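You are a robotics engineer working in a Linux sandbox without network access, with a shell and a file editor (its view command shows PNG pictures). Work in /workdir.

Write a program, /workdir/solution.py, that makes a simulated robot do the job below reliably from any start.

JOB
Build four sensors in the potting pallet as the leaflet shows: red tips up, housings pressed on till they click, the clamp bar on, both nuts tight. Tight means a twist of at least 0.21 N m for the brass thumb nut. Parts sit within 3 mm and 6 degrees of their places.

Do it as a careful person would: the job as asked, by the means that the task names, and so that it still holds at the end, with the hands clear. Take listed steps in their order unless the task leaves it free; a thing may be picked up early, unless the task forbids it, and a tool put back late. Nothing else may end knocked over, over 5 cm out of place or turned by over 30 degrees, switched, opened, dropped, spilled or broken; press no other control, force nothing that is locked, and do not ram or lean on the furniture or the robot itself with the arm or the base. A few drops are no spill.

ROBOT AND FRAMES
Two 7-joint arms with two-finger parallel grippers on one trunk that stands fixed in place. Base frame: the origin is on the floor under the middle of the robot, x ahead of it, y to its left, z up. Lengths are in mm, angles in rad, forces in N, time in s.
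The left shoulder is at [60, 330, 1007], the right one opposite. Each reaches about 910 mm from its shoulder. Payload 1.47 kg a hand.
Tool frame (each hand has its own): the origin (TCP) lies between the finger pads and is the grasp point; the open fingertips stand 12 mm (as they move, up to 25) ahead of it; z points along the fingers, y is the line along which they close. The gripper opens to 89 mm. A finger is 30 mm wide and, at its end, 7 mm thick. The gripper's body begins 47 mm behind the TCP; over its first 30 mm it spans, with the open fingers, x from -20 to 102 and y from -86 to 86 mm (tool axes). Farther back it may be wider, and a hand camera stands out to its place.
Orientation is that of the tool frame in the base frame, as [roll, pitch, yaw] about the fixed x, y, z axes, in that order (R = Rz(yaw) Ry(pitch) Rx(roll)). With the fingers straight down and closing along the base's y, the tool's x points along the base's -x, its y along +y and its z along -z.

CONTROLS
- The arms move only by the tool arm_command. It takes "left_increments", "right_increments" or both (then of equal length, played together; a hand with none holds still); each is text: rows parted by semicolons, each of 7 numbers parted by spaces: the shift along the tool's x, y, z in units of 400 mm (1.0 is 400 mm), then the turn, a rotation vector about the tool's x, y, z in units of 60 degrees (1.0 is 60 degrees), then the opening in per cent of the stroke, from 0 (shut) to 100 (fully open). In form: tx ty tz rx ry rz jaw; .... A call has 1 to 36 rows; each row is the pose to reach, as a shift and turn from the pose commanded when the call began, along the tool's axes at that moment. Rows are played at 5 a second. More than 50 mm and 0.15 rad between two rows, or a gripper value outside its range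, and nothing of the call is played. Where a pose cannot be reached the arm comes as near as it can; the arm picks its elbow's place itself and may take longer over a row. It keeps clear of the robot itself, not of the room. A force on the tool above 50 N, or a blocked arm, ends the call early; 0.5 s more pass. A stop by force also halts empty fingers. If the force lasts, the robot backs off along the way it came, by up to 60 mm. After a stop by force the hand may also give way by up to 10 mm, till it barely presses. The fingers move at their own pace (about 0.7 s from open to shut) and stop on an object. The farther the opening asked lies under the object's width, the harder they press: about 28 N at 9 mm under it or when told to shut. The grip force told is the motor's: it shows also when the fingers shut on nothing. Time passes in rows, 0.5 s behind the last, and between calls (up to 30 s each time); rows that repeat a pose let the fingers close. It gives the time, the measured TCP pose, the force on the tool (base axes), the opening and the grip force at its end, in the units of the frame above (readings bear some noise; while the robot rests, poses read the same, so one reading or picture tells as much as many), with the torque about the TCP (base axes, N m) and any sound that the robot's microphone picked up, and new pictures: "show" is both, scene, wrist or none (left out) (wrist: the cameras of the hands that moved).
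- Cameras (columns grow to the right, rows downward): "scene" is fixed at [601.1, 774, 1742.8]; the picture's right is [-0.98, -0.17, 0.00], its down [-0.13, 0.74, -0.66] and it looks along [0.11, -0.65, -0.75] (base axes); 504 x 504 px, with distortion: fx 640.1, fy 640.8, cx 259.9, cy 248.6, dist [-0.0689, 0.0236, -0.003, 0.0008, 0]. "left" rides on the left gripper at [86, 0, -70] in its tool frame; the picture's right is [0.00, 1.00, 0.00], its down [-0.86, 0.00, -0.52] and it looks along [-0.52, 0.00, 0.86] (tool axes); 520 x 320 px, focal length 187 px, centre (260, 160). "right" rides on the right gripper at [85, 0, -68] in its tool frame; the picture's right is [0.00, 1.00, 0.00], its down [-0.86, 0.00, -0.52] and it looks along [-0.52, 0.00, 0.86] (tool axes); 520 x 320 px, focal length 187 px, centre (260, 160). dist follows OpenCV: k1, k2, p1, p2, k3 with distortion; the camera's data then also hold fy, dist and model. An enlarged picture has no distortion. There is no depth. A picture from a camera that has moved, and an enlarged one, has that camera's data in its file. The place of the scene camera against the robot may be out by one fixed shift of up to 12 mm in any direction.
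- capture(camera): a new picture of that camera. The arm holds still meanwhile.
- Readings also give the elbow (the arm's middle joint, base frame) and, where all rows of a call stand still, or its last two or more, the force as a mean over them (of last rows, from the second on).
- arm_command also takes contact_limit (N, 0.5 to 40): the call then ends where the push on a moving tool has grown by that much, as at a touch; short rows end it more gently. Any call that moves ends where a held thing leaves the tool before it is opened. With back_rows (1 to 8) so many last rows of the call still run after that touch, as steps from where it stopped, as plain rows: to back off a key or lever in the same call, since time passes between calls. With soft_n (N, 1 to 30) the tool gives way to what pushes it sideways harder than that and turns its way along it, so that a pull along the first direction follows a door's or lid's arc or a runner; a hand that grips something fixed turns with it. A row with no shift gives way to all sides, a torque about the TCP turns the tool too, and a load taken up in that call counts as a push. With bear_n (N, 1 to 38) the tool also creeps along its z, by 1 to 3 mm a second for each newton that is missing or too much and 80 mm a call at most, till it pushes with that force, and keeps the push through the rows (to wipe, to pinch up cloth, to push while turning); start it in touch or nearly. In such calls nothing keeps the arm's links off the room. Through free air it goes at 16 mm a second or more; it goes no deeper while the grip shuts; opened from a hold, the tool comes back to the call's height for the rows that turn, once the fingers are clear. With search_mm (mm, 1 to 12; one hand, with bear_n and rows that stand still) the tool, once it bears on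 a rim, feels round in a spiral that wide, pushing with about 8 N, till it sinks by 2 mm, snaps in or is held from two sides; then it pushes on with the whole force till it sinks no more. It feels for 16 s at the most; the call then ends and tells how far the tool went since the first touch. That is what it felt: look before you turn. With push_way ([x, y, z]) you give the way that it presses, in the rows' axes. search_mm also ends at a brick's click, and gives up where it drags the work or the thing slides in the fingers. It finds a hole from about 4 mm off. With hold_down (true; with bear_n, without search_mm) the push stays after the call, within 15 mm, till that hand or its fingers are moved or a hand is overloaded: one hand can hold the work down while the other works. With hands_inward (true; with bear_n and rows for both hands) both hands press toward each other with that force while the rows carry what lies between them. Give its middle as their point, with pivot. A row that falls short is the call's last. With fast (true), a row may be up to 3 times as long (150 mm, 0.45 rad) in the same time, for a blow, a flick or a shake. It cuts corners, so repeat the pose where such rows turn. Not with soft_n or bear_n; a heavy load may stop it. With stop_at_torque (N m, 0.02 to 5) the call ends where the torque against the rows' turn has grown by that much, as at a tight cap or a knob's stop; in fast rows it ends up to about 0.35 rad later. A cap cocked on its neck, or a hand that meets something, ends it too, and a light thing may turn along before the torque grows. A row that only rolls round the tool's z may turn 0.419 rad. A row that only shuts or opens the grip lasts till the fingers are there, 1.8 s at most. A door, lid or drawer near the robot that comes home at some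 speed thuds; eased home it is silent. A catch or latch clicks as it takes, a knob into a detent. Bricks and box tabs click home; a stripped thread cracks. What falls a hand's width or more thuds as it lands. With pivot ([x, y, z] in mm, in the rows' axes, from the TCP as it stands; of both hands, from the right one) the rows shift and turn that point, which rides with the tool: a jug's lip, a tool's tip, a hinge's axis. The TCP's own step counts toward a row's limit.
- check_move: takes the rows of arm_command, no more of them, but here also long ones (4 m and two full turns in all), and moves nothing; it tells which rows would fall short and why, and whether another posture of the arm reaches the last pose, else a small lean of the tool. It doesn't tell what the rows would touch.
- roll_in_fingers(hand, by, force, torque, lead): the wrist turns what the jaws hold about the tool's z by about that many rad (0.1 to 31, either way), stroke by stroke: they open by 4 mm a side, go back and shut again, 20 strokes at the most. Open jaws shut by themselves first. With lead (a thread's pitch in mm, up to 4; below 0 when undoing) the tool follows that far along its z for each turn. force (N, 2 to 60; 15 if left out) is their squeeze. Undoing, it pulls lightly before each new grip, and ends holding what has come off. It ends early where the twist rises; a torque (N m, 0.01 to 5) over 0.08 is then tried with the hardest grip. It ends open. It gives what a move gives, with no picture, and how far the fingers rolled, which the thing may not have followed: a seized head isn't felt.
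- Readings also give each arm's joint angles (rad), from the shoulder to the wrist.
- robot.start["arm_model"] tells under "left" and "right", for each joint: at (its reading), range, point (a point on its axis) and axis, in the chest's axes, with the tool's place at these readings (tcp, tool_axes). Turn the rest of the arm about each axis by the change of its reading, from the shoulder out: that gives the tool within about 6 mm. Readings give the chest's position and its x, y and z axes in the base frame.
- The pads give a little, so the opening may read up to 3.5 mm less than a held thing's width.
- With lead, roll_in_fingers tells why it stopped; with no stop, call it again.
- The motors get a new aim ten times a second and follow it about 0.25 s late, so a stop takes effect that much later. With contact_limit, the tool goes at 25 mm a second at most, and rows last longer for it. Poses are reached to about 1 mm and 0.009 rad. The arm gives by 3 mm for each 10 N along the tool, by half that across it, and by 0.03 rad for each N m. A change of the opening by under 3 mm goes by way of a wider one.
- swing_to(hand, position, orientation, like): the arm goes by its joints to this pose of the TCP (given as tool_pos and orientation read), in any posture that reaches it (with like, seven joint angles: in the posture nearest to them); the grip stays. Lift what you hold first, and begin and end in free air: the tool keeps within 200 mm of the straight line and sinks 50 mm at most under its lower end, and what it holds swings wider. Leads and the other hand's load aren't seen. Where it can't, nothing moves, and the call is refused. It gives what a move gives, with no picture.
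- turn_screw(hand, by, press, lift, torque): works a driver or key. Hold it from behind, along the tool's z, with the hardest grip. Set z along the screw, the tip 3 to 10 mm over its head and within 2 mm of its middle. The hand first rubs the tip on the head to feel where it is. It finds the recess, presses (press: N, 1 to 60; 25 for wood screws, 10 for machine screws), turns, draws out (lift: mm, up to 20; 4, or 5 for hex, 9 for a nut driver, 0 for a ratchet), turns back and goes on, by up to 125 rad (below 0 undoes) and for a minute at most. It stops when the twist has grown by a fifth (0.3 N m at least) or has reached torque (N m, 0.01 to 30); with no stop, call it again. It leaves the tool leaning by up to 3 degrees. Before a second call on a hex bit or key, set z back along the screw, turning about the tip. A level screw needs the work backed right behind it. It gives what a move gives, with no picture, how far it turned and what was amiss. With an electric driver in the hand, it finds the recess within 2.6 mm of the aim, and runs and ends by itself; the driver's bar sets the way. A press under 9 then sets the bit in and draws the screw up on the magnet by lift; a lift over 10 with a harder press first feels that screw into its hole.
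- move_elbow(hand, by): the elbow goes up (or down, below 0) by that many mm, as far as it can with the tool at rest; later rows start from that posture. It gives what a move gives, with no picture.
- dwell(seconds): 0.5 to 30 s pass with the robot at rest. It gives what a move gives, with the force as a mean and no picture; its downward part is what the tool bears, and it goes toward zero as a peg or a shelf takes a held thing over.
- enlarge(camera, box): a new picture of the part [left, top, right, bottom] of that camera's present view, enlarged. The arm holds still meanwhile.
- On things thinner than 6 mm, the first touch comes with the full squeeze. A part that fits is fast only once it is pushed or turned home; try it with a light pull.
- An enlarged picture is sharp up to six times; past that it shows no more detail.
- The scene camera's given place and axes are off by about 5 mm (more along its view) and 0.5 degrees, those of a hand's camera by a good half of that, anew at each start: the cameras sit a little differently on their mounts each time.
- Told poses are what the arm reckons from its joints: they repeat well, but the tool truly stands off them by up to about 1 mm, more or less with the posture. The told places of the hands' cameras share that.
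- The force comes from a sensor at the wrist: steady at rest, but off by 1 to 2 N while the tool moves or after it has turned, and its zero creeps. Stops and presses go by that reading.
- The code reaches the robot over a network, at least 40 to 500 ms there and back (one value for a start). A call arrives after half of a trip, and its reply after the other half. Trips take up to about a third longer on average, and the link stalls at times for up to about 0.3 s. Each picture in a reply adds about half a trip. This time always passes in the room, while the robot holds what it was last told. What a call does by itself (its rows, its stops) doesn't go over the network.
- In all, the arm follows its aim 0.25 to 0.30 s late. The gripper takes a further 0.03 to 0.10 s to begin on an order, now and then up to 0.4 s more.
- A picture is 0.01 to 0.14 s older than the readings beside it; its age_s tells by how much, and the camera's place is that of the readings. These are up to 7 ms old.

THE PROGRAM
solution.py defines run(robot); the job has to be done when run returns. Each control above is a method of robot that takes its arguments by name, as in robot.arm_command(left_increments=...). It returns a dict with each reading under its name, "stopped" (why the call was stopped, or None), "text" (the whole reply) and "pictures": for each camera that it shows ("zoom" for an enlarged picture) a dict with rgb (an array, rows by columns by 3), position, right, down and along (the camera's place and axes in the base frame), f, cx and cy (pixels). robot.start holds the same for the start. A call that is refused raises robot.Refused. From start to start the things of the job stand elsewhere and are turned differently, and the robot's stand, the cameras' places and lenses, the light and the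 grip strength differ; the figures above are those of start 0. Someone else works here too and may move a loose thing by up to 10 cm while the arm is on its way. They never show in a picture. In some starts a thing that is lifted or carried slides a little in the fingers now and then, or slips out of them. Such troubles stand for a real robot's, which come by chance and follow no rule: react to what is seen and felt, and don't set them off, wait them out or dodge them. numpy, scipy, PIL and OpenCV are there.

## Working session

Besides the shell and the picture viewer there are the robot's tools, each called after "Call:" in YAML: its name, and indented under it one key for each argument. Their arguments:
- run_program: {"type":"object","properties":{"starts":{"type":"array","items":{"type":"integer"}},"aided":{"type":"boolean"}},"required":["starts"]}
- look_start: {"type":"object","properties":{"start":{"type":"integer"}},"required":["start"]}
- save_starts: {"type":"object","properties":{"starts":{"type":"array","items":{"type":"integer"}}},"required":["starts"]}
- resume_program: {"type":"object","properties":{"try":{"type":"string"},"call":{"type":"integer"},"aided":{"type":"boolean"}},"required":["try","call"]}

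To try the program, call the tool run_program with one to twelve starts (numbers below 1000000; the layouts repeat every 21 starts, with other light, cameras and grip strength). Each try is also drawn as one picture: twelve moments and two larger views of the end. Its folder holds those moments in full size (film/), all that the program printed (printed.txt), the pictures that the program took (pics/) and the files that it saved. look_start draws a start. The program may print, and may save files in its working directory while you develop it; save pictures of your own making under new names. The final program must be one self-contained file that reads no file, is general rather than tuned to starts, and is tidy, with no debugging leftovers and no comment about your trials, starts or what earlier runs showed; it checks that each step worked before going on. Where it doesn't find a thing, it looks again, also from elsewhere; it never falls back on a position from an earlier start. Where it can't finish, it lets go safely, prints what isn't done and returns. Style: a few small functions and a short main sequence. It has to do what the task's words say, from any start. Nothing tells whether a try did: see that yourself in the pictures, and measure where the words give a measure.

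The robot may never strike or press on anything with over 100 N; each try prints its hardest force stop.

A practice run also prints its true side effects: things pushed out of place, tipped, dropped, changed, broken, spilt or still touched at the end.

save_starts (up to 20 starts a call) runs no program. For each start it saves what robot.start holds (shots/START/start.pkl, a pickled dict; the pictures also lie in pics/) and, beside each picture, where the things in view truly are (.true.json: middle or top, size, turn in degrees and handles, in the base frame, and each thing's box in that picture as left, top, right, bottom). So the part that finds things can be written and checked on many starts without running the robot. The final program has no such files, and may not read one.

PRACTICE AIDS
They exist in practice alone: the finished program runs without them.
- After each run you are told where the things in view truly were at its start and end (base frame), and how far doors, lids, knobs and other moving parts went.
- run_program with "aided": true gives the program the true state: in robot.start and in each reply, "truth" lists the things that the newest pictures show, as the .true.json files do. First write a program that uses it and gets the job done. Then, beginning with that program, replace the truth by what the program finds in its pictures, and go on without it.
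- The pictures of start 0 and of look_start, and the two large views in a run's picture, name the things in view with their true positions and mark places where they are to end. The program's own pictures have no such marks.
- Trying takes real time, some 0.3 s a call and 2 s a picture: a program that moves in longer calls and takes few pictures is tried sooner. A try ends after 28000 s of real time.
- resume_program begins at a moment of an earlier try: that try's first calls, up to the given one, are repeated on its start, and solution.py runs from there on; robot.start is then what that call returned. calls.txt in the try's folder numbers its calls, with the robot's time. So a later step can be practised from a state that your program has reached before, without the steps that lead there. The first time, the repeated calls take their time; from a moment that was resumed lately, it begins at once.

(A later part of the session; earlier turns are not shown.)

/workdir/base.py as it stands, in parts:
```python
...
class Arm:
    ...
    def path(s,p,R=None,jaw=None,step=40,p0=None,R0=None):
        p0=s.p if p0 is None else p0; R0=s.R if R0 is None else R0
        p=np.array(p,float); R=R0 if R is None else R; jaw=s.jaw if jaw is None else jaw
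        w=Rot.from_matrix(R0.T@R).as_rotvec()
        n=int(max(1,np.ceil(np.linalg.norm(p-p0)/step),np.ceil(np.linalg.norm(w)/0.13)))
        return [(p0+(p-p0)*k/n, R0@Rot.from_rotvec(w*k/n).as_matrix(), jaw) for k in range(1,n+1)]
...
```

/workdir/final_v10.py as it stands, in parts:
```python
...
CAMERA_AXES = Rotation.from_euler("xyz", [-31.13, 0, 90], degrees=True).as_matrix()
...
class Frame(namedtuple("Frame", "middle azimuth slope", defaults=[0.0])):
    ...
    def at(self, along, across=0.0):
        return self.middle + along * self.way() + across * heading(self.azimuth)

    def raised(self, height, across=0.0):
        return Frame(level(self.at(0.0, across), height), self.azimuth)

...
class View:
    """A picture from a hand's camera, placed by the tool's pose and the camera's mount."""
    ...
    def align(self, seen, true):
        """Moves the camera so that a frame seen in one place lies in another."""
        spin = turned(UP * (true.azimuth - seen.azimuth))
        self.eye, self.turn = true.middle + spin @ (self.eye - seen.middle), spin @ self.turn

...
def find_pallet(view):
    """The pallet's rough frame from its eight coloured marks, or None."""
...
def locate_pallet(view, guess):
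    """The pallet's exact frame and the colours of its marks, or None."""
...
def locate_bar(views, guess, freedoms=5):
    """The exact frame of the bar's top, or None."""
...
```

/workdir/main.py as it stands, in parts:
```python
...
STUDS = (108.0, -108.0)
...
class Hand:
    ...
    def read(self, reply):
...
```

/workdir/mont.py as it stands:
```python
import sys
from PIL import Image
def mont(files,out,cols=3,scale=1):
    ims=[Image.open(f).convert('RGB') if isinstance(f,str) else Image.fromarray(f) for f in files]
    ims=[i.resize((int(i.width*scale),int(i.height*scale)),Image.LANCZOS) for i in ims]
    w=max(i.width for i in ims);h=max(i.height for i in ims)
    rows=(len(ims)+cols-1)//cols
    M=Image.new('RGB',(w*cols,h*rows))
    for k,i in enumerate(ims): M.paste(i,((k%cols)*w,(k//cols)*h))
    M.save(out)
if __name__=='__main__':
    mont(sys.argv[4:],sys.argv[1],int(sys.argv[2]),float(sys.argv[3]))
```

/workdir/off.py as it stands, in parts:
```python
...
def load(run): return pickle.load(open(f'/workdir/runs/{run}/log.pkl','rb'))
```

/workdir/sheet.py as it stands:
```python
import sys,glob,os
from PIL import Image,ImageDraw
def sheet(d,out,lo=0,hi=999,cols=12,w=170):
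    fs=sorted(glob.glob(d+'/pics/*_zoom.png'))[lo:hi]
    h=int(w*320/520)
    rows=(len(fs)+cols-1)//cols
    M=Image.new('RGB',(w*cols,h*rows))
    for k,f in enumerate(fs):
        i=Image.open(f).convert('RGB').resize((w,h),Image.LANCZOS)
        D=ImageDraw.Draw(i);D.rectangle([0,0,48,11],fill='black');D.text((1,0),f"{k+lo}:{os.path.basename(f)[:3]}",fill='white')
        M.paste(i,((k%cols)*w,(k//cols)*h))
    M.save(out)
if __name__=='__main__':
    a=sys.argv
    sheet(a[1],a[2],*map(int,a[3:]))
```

View /workdir/s59b.png

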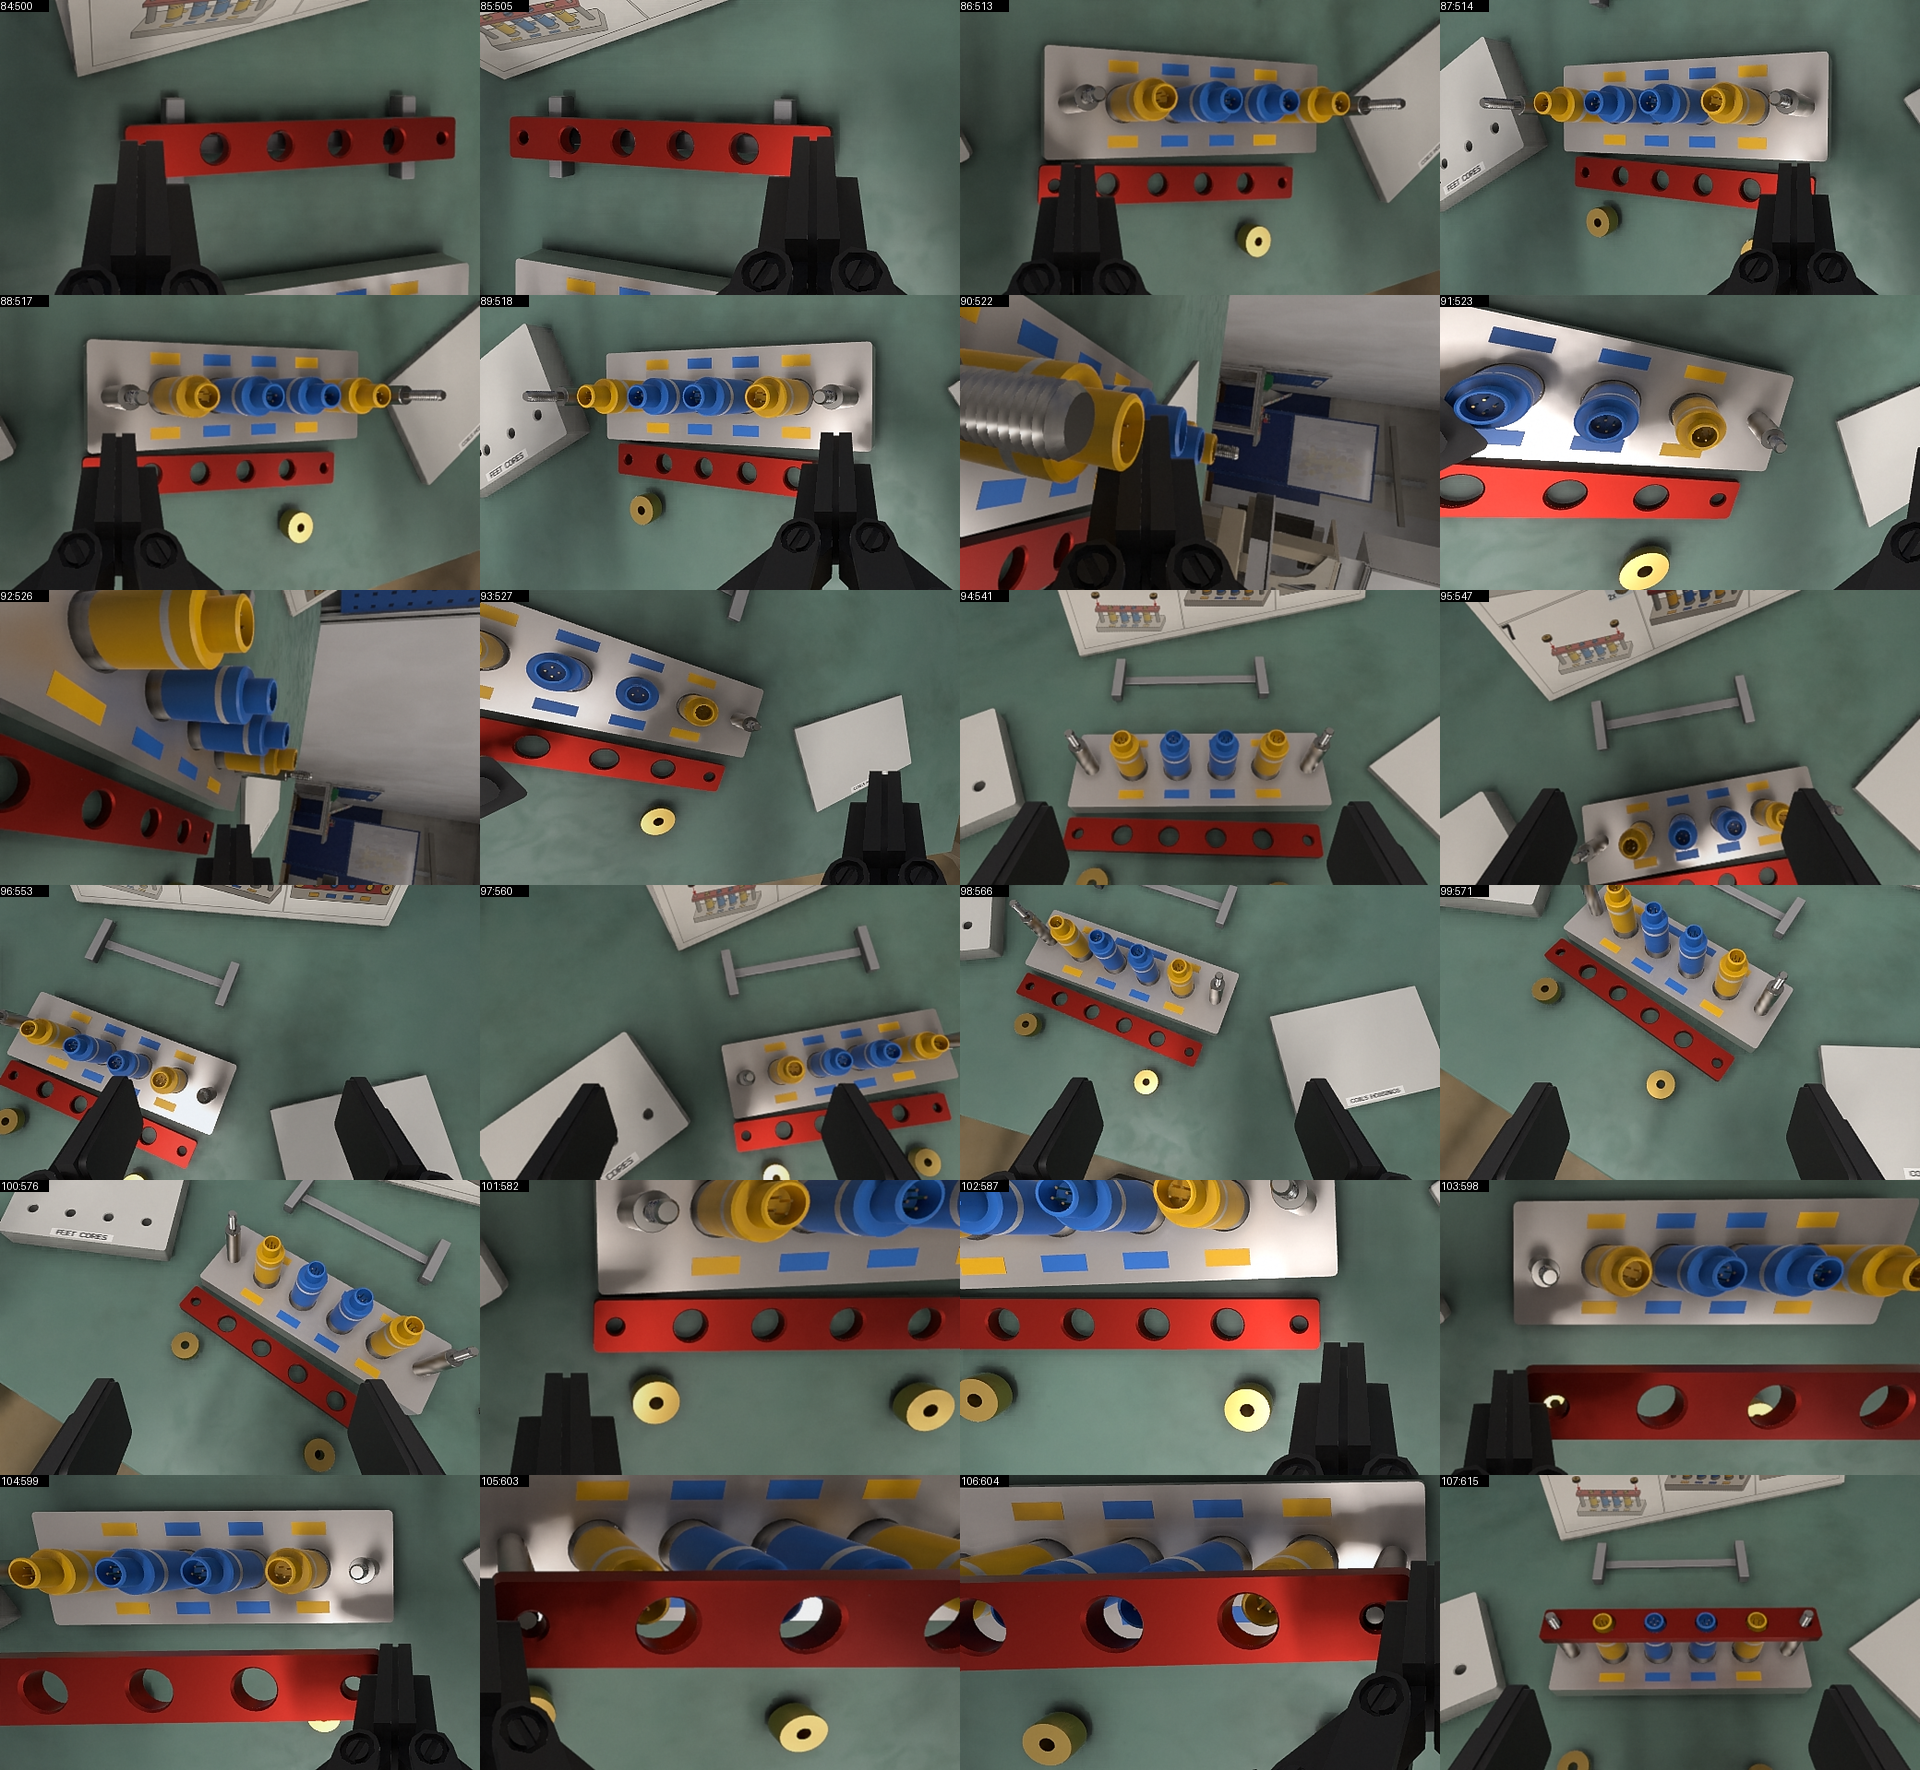

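```bash
cd /workdir && sed -n 305,386p solution.py
```

```text
    for height in (DECK, DECK + 30, BAR_ON + 5):
        image, places = view.plan(Frame(np.array([780.0, 0.0, height]), 0.0), (360, 250), 1.5)
        count, labels = cv2.connectedComponents((tint(image, "red") > 0.22).astype(np.uint8))
        for label in range(1, count):
            middle, size, angle = cv2.minAreaRect(places[labels == label][:, :2].astype(np.float32))
            if np.all(np.abs(sorted(size, reverse=True) - BAR_SIZE) < [25, 15]):
                azimuth = (angle + (90 if size[0] > size[1] else 0) + 90) % 180 - 90
                return Frame(level(middle, height), rad(azimuth))
    return None


def find_holes(view, bar):
    """What shows through the bar's holes: its middle lies half way down each hole."""
    image, places = view.plan(bar, (150, 40), 0.25)
    red = cv2.GaussianBlur(tint(image, "red"), (0, 0), 1.5) > 0.26
    count, labels, stats, _ = cv2.connectedComponentsWithStats((~red).astype(np.uint8))
    for label in range(1, count):
        if 20 < stats[label, cv2.CC_STAT_AREA] * 0.25 ** 2 < 290:
            place = places[labels == label].mean(0)
            along = min(NESTS + STUDS, key=lambda along: np.linalg.norm(bar.at(along) - place))
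            if np.linalg.norm(bar.at(along) - place) < 18:
                yield view, (along, 0.0), view.pixel(place)


def locate_bar(views, guess, freedoms=5):
    """The exact frame of the bar's top, or None."""
    middle = guess._replace(middle=guess.middle - UP * BAR_THICKNESS / 2)
    sightings = [sighting for view in views for sighting in find_holes(view, middle)]
    if len({spot for _, spot, _ in sightings}) < 3:
        return None
    middle, miss = fit_frame(middle, sightings, freedoms)
    return middle._replace(middle=middle.middle + UP * BAR_THICKNESS / 2) if miss < 2.5 else None


def shows_bar_on(view, pallet):
    """Whether the bar's far edge runs where it does when the bar lies on the housings."""
    image, _ = view.plan(Frame(level(pallet.at(0, 15), BAR_ON), pallet.azimuth), (100, 6), 0.25)
    widths = (tint(image, "red") > 0.26).sum(0) * 0.25 - 6
    return all(abs(np.median(part) + 1) < 2.5 for part in np.array_split(widths, 4))


# ---------------------------------------------------------------- moving

def gaps_to(points, tip, axes, jaw):
    """How far a hand stays from each of these points; below 0 it strikes it."""
    pad = jaw / 2
    blocks = np.array([[(-15, pad, 7), (15, pad + 7, 25)], [(-15, pad, -28), (15, pad + 12, 7)],
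                       [(-12, pad, -47), (12, 58 + pad / 2, -28)], [(-20, 0, -90), (20, 50, -47)],
                       [(-54, 0, -128), (40, 30, -82)], [(-40, 0, -250), (40, 40, -88)],
                       [(20, 0, -100), (102, 30, -55)]])
    local = (points - tip) @ axes + TIP
    local[:, 1] = np.abs(local[:, 1])
    gaps = np.maximum(blocks[:, :1] - local, local - blocks[:, 1:])
    return (np.linalg.norm(np.maximum(gaps, 0), axis=-1) + np.minimum(gaps.max(-1), 0)).min(0)


def clearance(tip, axes, jaw, points):
    return gaps_to(points, tip, axes, jaw).min(initial=99)


def rim(centre, radius):
    return [centre + radius * heading(angle) for angle in rad(np.arange(0, 360, 15))]


def edges(part, top):
    return rim(top, part.rings[-1]) + rim(top - UP * (12 if part is HOUSING else 6), part.width / 2)


def blend(start, goal, share):
    """The pose that lies a share of the way from one pose to another."""
    turn = Rotation.from_matrix(goal[1] @ start[1].T).as_rotvec()
    return start[0] + (goal[0] - start[0]) * share, turned(turn * share) @ start[1]


def play(tracks, **options):
    """Plays {hand: poses} together; tells whether they ran to their end."""
    hands = list(tracks)
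    for first in range(0, len(tracks[hands[0]]), 36):
        batches = {hand: tracks[hand][first:first + 36] for hand in hands}
        rows = {hand.name + "_increments": hand.rows(batches[hand]) for hand in hands}
        reply = hands[0].robot.arm_command(**rows, **options)
        if not all([hand.follow(batches[hand], reply) for hand in hands]):
```

```bash
cd /workdir && nproc && for d in runs/046_* runs/047_*; do echo $d $(stat -c %y $d/pics/*_zoom.png | sort | sed -n '1p;$p' | cut -c12-19) $(stat -c %y $d/film.png | cut -c12-19); done; cat runs/047_start59/pics/517_zoom.json; echo; grep -n "locate_bar" main.py; sed -n '/^def thread_bar/,/^def bar_is_on/p' main.py
```

```text
2
runs/046_start43 00:00:00 00:00:00 00:00:00
runs/046_start44 00:00:00 00:00:00 00:00:00
runs/046_start45 00:00:00 00:00:00 00:00:00
runs/046_start47 00:00:00 00:00:00 00:00:00
runs/046_start48 00:00:00 00:00:00 00:00:00
runs/047_start49 00:00:00 00:00:00 00:00:00
runs/047_start50 00:00:00 00:00:00 00:00:00
runs/047_start55 00:00:00 00:00:00 00:00:00
runs/047_start56 00:00:00 00:00:00 00:00:00
runs/047_start59 00:00:00 00:00:00 00:00:00
{"position": [751.4, 157.8, 971.7], "right": [-0.091, -0.9614, 0.2596], "down": [-0.995, 0.0988, 0.0174], "along": [-0.0424, -0.2567, -0.9655], "f": 318.3, "cx": 130.8, "cy": 112.4, "age_s": 0.053}
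334:def locate_bar(views, guess, freedoms=5):
664:            bar = locate_bar(views, rough)
666:                bar = locate_bar(views, bar.raised(DECK), 3)
751:        seen = locate_bar([hand.look(bar.at(50 * hand.side), 2.2)], bar, 3) or bar  # each arm has its own error
817:        seen = locate_bar(views, bar)
826:        seen = locate_bar([hand.look(bar.at(50 * hand.side), 2.2) for hand in station.hands], bar)
def thread_bar(station, hands, bar):
    """Brings the held bar down over the studs and the housings, or else back to where it lay."""
    source, high = bar, STUD_TOP + 30
    for back in (50, 35, 65):
        bar = carry(hands, bar, bar.raised(high))
        bar = carry(hands, bar, station.pallet.raised(high, -back))
        views = [hand.look(level(station.pallet.at(40 * hand.side, -28), BAR_ON), 1.7) for hand in station.hands]
        for view, pallet in [(view, station.pallet) for view in views if station.see_pallet(view)]:
            view.align(pallet, station.pallet)
        seen = locate_bar(views, bar)
        if not seen:
            continue
        bar = carry(hands, seen, station.pallet.raised(high))
        carry(hands, bar, station.pallet.raised(STUD_TOP + 11), 5)
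        note("above", *[x for hand in hands for x in (hand.tip - hand.aim, hand.force)])
        stir(hands, 9, 0.8, 18)
        note("stirred", *[x for hand in hands for x in (hand.tip - hand.aim, hand.force)])
        bar = station.pallet.raised(STUD_TOP + 2)
        seen = locate_bar([hand.look(bar.at(50 * hand.side), 2.2) for hand in station.hands], bar)
        if seen and max(seen.at(along)[2] for along in STUDS) < STUD_TOP + 5.5:
            stir(hands, seen.middle[2] - BAR_ON + 1, 0.4, 12)
            note("down", *[x for hand in hands for x in (hand.tip - hand.aim, hand.force)])
            return
    carry(hands, carry(hands, bar, bar.raised(high)), source.raised(high))
    shift(hands, [UP * (source.middle[2] - high)] * len(hands), 4, contact_limit=4)


def bar_is_on(station, hand):
```

```bash
cd /workdir && grep -h -i -E "^.*(held bar|bar seen|bar held|over studs|thread)" runs/*/printed.txt | head -60; cat strip.py
```

```text
import re
s=open('/workdir/main.py').read()
s=s.replace('def note(*words):\n    pass\n\n\n','')
s=''.join(l for l in s.splitlines(True) if not re.match(r'\s*note\(',l) and '# DEV' not in l)
a='score, seen = find_top(hand.look(top, 5), part, colour, top, 4, [top[2]])'
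assert a in s; s=s.replace(a,a.replace('seen','_'))
assert 'note(' not in s
open('/workdir/solution.py','w').write(s)
```

```bash
cd /workdir && cat > barfit.py <<'EOF'
import glob,json,os,sys,numpy as np
from PIL import Image
import final_v10 as S
def view(d,n):
    j=json.load(open(f'{d}/pics/{n:03d}_zoom.json')); j['rgb']=np.array(Image.open(f'{d}/pics/{n:03d}_zoom.png').convert('RGB'))
    v=S.View.__new__(S.View); v.picture=j; v.centre=np.array([j['cx'],j['cy']]); v.eye=np.array(j['position']); v.turn=np.column_stack([j['right'],j['down'],j['along']]); return v
for d in sorted(sum([glob.glob(f'runs/{r}_start*') for r in sys.argv[1:]],[])):
    ns=sorted(int(os.path.basename(f)[:3]) for f in glob.glob(d+'/pics/*_zoom.json'))
    pallet=None
    for n in ns:
        if n+1 in ns and n>400:
            vs=[view(d,n),view(d,n+1)]
            if abs(vs[0].picture['f']-318)>8: continue
            if pallet is None:
                g=S.find_pallet(vs[0]) or S.find_pallet(vs[1])
                f=g and (S.locate_pallet(vs[0],g) or S.locate_pallet(vs[1],g))
                if not f: print(d,n,'no pallet'); continue
                pallet=f[0]; k=0
            fs=[(v,S.locate_pallet(v,pallet)) for v in vs]; fs=[(v,f[0]) for v,f in fs if f]
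            for v,p in fs: v.align(p,fs[-1][1])
            if fs: pallet=fs[-1][1]
            bar=pallet.raised(S.STUD_TOP+30,-(50,35,65)[k%3]); k+=1
            seen=S.locate_bar(vs,bar)
            print(d,n,None if not seen else ([round(np.linalg.norm(seen.at(a)-bar.at(a)),1) for a in S.STUDS],round(seen.slope,3),round(seen.middle[2]-bar.middle[2],1)),flush=True)
EOF
(timeout 150 python3 barfit.py 047 046 038 > bf1.txt 2>&1 & timeout 150 python3 barfit.py 043 044 041 > bf2.txt 2>&1; wait); cat bf1.txt bf2.txt | sed 's/np.float64//g'
```

```text
runs/038_start23 517 None
runs/038_start24 514 no pallet
runs/038_start25 503 ([(9.6), (3.3)], (-0.03), (-6.1))
runs/038_start30 500 no pallet
runs/038_start30 510 no pallet
runs/038_start30 519 no pallet
runs/038_start30 569 no pallet
runs/046_start43 541 ([(2.8), (4.8)], (0.008), (-3.5))
runs/046_start43 545 ([(2.6), (5.3)], (0.016), (-3.6))
runs/046_start43 555 ([(0.7), (2.5)], (0.003), (-0.8))
runs/046_start44 516 None
runs/046_start45 512 no pallet
runs/046_start45 521 no pallet
runs/046_start47 609 None
runs/046_start47 618 None
runs/046_start48 521 ([(2.3), (4.5)], (0.017), (-2.4))
runs/047_start49 516 ([(3.4), (3.1)], (-0.006), (-2.5))
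runs/047_start50 531 ([(4.4), (3.8)], (-0.025), (-0.6))
runs/047_start55 518 ([(4.6), (3.0)], (-0.008), (-3.3))
runs/047_start56 532 ([(3.6), (6.9)], (0.016), (-4.9))
runs/047_start59 513 None
runs/047_start59 517 None
runs/047_start59 526 None
runs/047_start59 598 ([(6.0), (10.3)], (-0.024), (2.1))
runs/041_start26 525 None
runs/041_start27 527 no pallet
runs/041_start28 507 no pallet
runs/041_start29 543 ([(5.3), (3.6)], (-0.005), (-4.0))
runs/043_start21 514 ([(8.8), (9.2)], (-0.002), (0.2))
runs/043_start32 511 None
runs/043_start36 509 no pallet
runs/043_start37 511 no pallet
runs/043_start40 510 ([(5.6), (4.1)], (-0.009), (-0.9))
runs/044_start46 515 ([(3.0), (6.1)], (0.016), (-4.2))
runs/044_start51 520 no pallet
runs/044_start52 514 None
runs/044_start54 553 no pallet
runs/044_start62 555 no pallet
```

```bash
cd /workdir && cat > barmove.py <<'EOF'
import glob,json,os,sys,numpy as np
from scipy.spatial.transform import Rotation as R
import final_v10 as S
def cam(d,n):
    j=json.load(open(f'{d}/pics/{n:03d}_zoom.json')); T=np.column_stack([j['right'],j['down'],j['along']])
    ax=T@S.CAMERA_AXES.T; tip=np.array(j['position'])+ax@(S.TIP-S.CAMERA_AT)
    return j['f'],tip,ax
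for d in sorted(sum([glob.glob(f'runs/{r}_start*') for r in sys.argv[1:]],[])):
    ns=sorted(int(os.path.basename(f)[:3]) for f in glob.glob(d+'/pics/*_zoom.json'))
    ps=[n for n in ns if n+1 in ns and n>400]
    for a,b in zip(ps,ps[1:]):
        if abs(cam(d,a)[0]-318)<8 and cam(d,b)[0]>380 and b-a<8:
            out=[]
            for k in (0,1):
                _,t0,a0=cam(d,a+k);_,t1,a1=cam(d,b+k); w=t1-t0
                out.append(f"level {np.linalg.norm(w[:2]):6.1f} dz+28 {w[2]+28:6.1f} turn {np.degrees(R.from_matrix(a1@a0.T).magnitude()):5.1f}")
            print(d[5:],a,' | '.join(out))
EOF
python3 barmove.py 034 038 041 043 044 046 047
```

```text
034_start17 526 level   48.4 dz+28    3.2 turn   0.7 | level   50.4 dz+28    4.6 turn   0.9
034_start18 529 level   50.3 dz+28    3.0 turn   0.1 | level   50.0 dz+28    3.8 turn   0.2
034_start34 519 level   49.1 dz+28    4.6 turn   0.4 | level   49.6 dz+28    3.5 turn   0.1
034_start35 507 level   50.2 dz+28   -6.1 turn   2.3 | level   49.4 dz+28    3.8 turn   2.6
038_start23 517 level   51.0 dz+28    1.7 turn   0.8 | level   48.8 dz+28    5.5 turn   1.3
038_start24 514 level   49.2 dz+28    4.2 turn   0.6 | level   47.3 dz+28    3.0 turn   0.4
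038_start25 503 level   48.7 dz+28    3.2 turn   0.2 | level   48.8 dz+28    2.3 turn   0.7
038_start30 500 level   50.9 dz+28    0.3 turn   0.6 | level    0.0 dz+28   28.0 turn   0.0
038_start30 510 level   35.0 dz+28    1.2 turn   0.7 | level    0.0 dz+28   28.0 turn   0.0
038_start30 519 level   65.1 dz+28   -0.3 turn   0.7 | level    0.1 dz+28   28.0 turn   0.0
038_start30 569 level   51.2 dz+28   -0.4 turn   0.5 | level    0.1 dz+28   28.0 turn   0.0
041_start26 525 level   49.8 dz+28    6.1 turn   0.4 | level   50.8 dz+28    4.0 turn   0.5
041_start27 527 level   50.2 dz+28    3.8 turn   0.7 | level   47.8 dz+28    4.1 turn   0.5
041_start28 507 level   50.0 dz+28    2.8 turn   0.3 | level   49.2 dz+28    2.0 turn   0.1
041_start29 543 level   47.7 dz+28    3.0 turn   0.6 | level   50.5 dz+28   -0.2 turn   0.5
043_start21 514 level   50.9 dz+28    2.9 turn   0.5 | level   48.3 dz+28    3.5 turn   0.3
043_start32 511 level   52.9 dz+28    4.7 turn   0.7 | level   48.7 dz+28    5.1 turn   0.7
043_start36 509 level   49.2 dz+28    1.5 turn   0.7 | level   49.9 dz+28    3.9 turn   0.6
043_start37 511 level   50.1 dz+28    5.1 turn   0.1 | level   50.9 dz+28    4.3 turn   0.1
043_start40 510 level   51.6 dz+28    4.9 turn   0.4 | level   49.4 dz+28    5.3 turn   0.3
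044_start46 515 level   49.1 dz+28    3.4 turn   0.7 | level   51.2 dz+28    5.9 turn   0.8
044_start51 520 level   50.4 dz+28   -0.8 turn   1.2 | level    0.1 dz+28   28.0 turn   0.0
044_start52 514 level   49.6 dz+28    1.4 turn   1.2 | level   50.3 dz+28    6.6 turn   1.3
044_start54 553 level   49.2 dz+28    5.8 turn   0.0 | level   49.3 dz+28    5.1 turn   0.0
044_start62 555 level   49.4 dz+28    4.3 turn   0.9 | level   50.1 dz+28    1.9 turn   0.5
046_start43 545 level   33.3 dz+28    1.0 turn   0.7 | level   35.3 dz+28    4.8 turn   1.0
046_start43 555 level   66.0 dz+28    0.9 turn   0.7 | level   63.0 dz+28   -0.1 turn   0.4
046_start44 516 level   48.8 dz+28    1.4 turn   1.8 | level   50.3 dz+28    7.7 turn   1.4
046_start45 512 level   49.7 dz+28    2.4 turn   0.9 | level   48.7 dz+28    4.7 turn   1.0
046_start45 521 level   35.4 dz+28    0.8 turn   0.2 | level   36.2 dz+28    0.7 turn   0.1
046_start47 609 level   51.0 dz+28    3.3 turn   0.4 | level   48.8 dz+28    3.1 turn   0.5
046_start47 618 level   34.2 dz+28    0.2 turn   0.1 | level   35.5 dz+28    0.1 turn   0.0
046_start48 521 level   48.8 dz+28    2.8 turn   0.6 | level   48.9 dz+28    4.2 turn   0.4
047_start49 516 level   50.6 dz+28    3.2 turn   0.3 | level   49.3 dz+28    3.1 turn   0.3
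047_start50 531 level   49.6 dz+28    5.5 turn   1.2 | level   50.3 dz+28    1.5 turn   0.9
047_start55 518 level   49.4 dz+28    5.7 turn   0.1 | level   49.9 dz+28    3.9 turn   0.5
047_start56 532 level   50.8 dz+28    3.3 turn   0.1 | level   50.9 dz+28    5.5 turn   0.1
047_start59 517 level  110.7 dz+28   -5.7 turn  58.8 | level   82.8 dz+28  171.0 turn  58.0
047_start59 598 level   47.7 dz+28    1.3 turn   0.5 | level   48.0 dz+28    2.9 turn   0.9
```

```bash
cd /workdir && python3 - <<'EOF'
s=open('main.py').read()
a='''        seen = locate_bar(views, bar)
        if not seen:
            continue
'''
b='''        seen = locate_bar(views, bar)
        if not seen or max(np.linalg.norm(seen.at(along) - bar.at(along)) for along in STUDS) > 25:
            continue  # the bar does not show between the fingers
'''
assert s.count(a)==1
open('main.py','w').write(s.replace(a,b))
EOF
python3 strip.py && cp solution.py final_v11.py && cp main.py main_v11.py && diff final_v10.py solution.py; python3 -c "import solution"
```

```text
800,801c800,801
<         if not seen:
<             continue
---
>         if not seen or max(np.linalg.norm(seen.at(along) - bar.at(along)) for along in STUDS) > 25:
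>             continue  # the bar does not show between the fingers
```

Call:
run_program:
  starts: [59,60]

```text
start 59: the program ran to its end; ended at 1420 s after 691 calls; force stops 0; side effects: none; picture: runs/048_start59/film.png
truly, at the start (base frame, mm): potting pallet middle [734.0, 1.0, 784.0], turned -95.0 degrees; sensor foot middle [741.0, 361.0, 772.0], turned -69.0 degrees; red-tipped core middle [687.0, 339.0, 765.0], turned -69.0 degrees; yellow coil middle [678.0, -283.0, 759.0], turned -62.0 degrees; sensor foot middle [757.0, 320.0, 772.0], turned -69.0 degrees; red-tipped core middle [703.0, 298.0, 765.0], turned -69.0 degrees; blue coil middle [658.0, -244.0, 759.0], turned -62.0 degrees; sensor foot middle [773.0, 279.0, 772.0], turned -69.0 degrees; red-tipped core middle [719.0, 257.0, 765.0], turned -69.0 degrees; blue coil middle [719.0, -361.0, 759.0], turned -62.0 degrees; sensor foot middle [789.0, 238.0, 772.0], turned -69.0 degrees; red-tipped core middle [735.0, 217.0, 765.0], turned -69.0 degrees; yellow coil middle [699.0, -322.0, 759.0], turned -62.0 degrees; clamp bar middle [865.0, 0.0, 756.0], turned -95.0 degrees; yellow sensor housing middle [771.0, -334.0, 773.0], turned -62.0 degrees; blue sensor housing middle [750.0, -295.0, 773.0], turned -62.0 degrees
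truly, at the end (base frame, mm): potting pallet middle [731.0, 1.0, 784.0], turned -96.0 degrees; sensor foot middle [739.0, 67.0, 764.0], turned -89.0 degrees; sensor foot middle [734.0, 23.0, 764.0], turned -103.0 degrees; sensor foot middle [730.0, -21.0, 764.0], turned -109.0 degrees; sensor foot middle [725.0, -65.0, 764.0], turned -77.0 degrees; red-tipped core middle [734.0, 23.0, 782.0], turned -86.0 degrees; clamp bar middle [731.0, 0.0, 811.0], turned -96.0 degrees; yellow sensor housing middle [739.0, 67.0, 794.0], turned -68.0 degrees; blue sensor housing middle [734.0, 23.0, 794.0], turned -83.0 degrees; blue sensor housing middle [730.0, -21.0, 794.0], turned -79.0 degrees; yellow sensor housing middle [725.0, -65.0, 794.0], turned -66.0 degrees; brass thumb nut middle [743.0, 108.0, 822.0], turned -57.0 degrees; brass thumb nut middle [720.0, -106.0, 822.0], turned -70.0 degrees; kit board middle [714.0, -289.0, 744.0], turned -62.0 degrees; kit board middle [737.0, 288.0, 751.0], turned -69.0 degrees
Nut tightened to 0.33 N m.
Nut tightened to 0.35 N m.
Done.

start 60: the program ran to its end; ended at 1510 s after 741 calls; force stops 0; side effects: none; picture: runs/048_start60/film.png
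truly, at the start (base frame, mm): potting pallet middle [714.0, 14.0, 784.0], turned -92.0 degrees; sensor foot middle [750.0, 364.0, 772.0], turned -83.0 degrees; red-tipped core middle [693.0, 356.0, 765.0], turned -83.0 degrees; yellow coil middle [683.0, -279.0, 759.0], turned -97.0 degrees; sensor foot middle [756.0, 320.0, 772.0], turned -83.0 degrees; red-tipped core middle [698.0, 313.0, 765.0], turned -83.0 degrees; blue coil middle [688.0, -235.0, 759.0], turned -97.0 degrees; sensor foot middle [762.0, 276.0, 772.0], turned -83.0 degrees; red-tipped core middle [704.0, 269.0, 765.0], turned -83.0 degrees; blue coil middle [672.0, -366.0, 759.0], turned -97.0 degrees; sensor foot middle [767.0, 233.0, 772.0], turned -83.0 degrees; red-tipped core middle [710.0, 225.0, 765.0], turned -83.0 degrees; yellow coil middle [677.0, -322.0, 759.0], turned -97.0 degrees; clamp bar middle [850.0, -80.0, 756.0], turned -97.0 degrees; yellow sensor housing middle [730.0, -373.0, 773.0], turned -97.0 degrees; blue sensor housing middle [735.0, -329.0, 773.0], turned -97.0 degrees
truly, at the end (base frame, mm): potting pallet middle [713.0, 14.0, 784.0], turned -92.0 degrees; sensor foot middle [711.0, -52.0, 764.0], turned -116.0 degrees; sensor foot middle [715.0, 36.0, 764.0], turned -107.0 degrees; sensor foot middle [713.0, -8.0, 764.0], turned -65.0 degrees; red-tipped core middle [713.0, -9.0, 782.0], turned -105.0 degrees; sensor foot middle [716.0, 80.0, 764.0], turned -95.0 degrees; red-tipped core middle [715.0, 36.0, 782.0], turned -98.0 degrees; clamp bar middle [713.0, 14.0, 811.0], turned -92.0 degrees; yellow sensor housing middle [711.0, -52.0, 794.0], turned -86.0 degrees; blue sensor housing middle [713.0, -8.0, 794.0], turned -66.0 degrees; blue sensor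 housing middle [715.0, 36.0, 794.0], turned -62.0 degrees; yellow sensor housing middle [716.0, 80.0, 794.0], turned -52.0 degrees; brass thumb nut middle [718.0, 122.0, 822.0], turned -77.0 degrees; brass thumb nut middle [709.0, -94.0, 822.0], turned -99.0 degrees; kit board middle [708.0, -304.0, 744.0], turned -97.0 degrees; kit board middle [729.0, 294.0, 751.0], turned -83.0 degrees
Nut tightened to 0.27 N m.
Nut tightened to 0.29 N m.
Done.
```

```bash
cd /workdir; cmp solution.py runs/048_start60/solution.py && echo same; for d in runs/048_*; do echo $d $(ls $d/pics/*_zoom.png | wc -l); done; python3 barmove.py 048; python3 sheet.py runs/048_start59 t59.png 12; python3 sheet.py runs/048_start60 t60.png 12; python3 - <<'EOF'
import glob
from mont import mont
L=[]
for s in (59,60):
    d=f'runs/048_start{s}'
    L+=[sorted(glob.glob(d+'/pics/*_zoom.png'))[-1],sorted(glob.glob(d+'/film/*.png'))[-1]]
for d in ['046_start44','046_start48','047_start49','047_start55']:
    L.append(sorted(glob.glob(f'runs/{d}/pics/*_zoom.png'))[66])
mont(L,'m048.png',4,0.9)
from PIL import Image
ims=[Image.open(f's{s}.png') for s in (45,50,56)]
M=Image.new('RGB',(ims[0].width,sum(i.height for i in ims)));y=0
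for i in ims: M.paste(i,(0,y)); y+=i.height
M.save('s3.png')
EOF
```

```text
same
runs/048_start59 107
runs/048_start60 110
048_start59 521 level   50.8 dz+28    5.3 turn   0.8 | level   49.4 dz+28    4.3 turn   0.3
048_start60 535 level   50.3 dz+28    3.6 turn   0.4 | level   48.5 dz+28    1.5 turn   0.1
```

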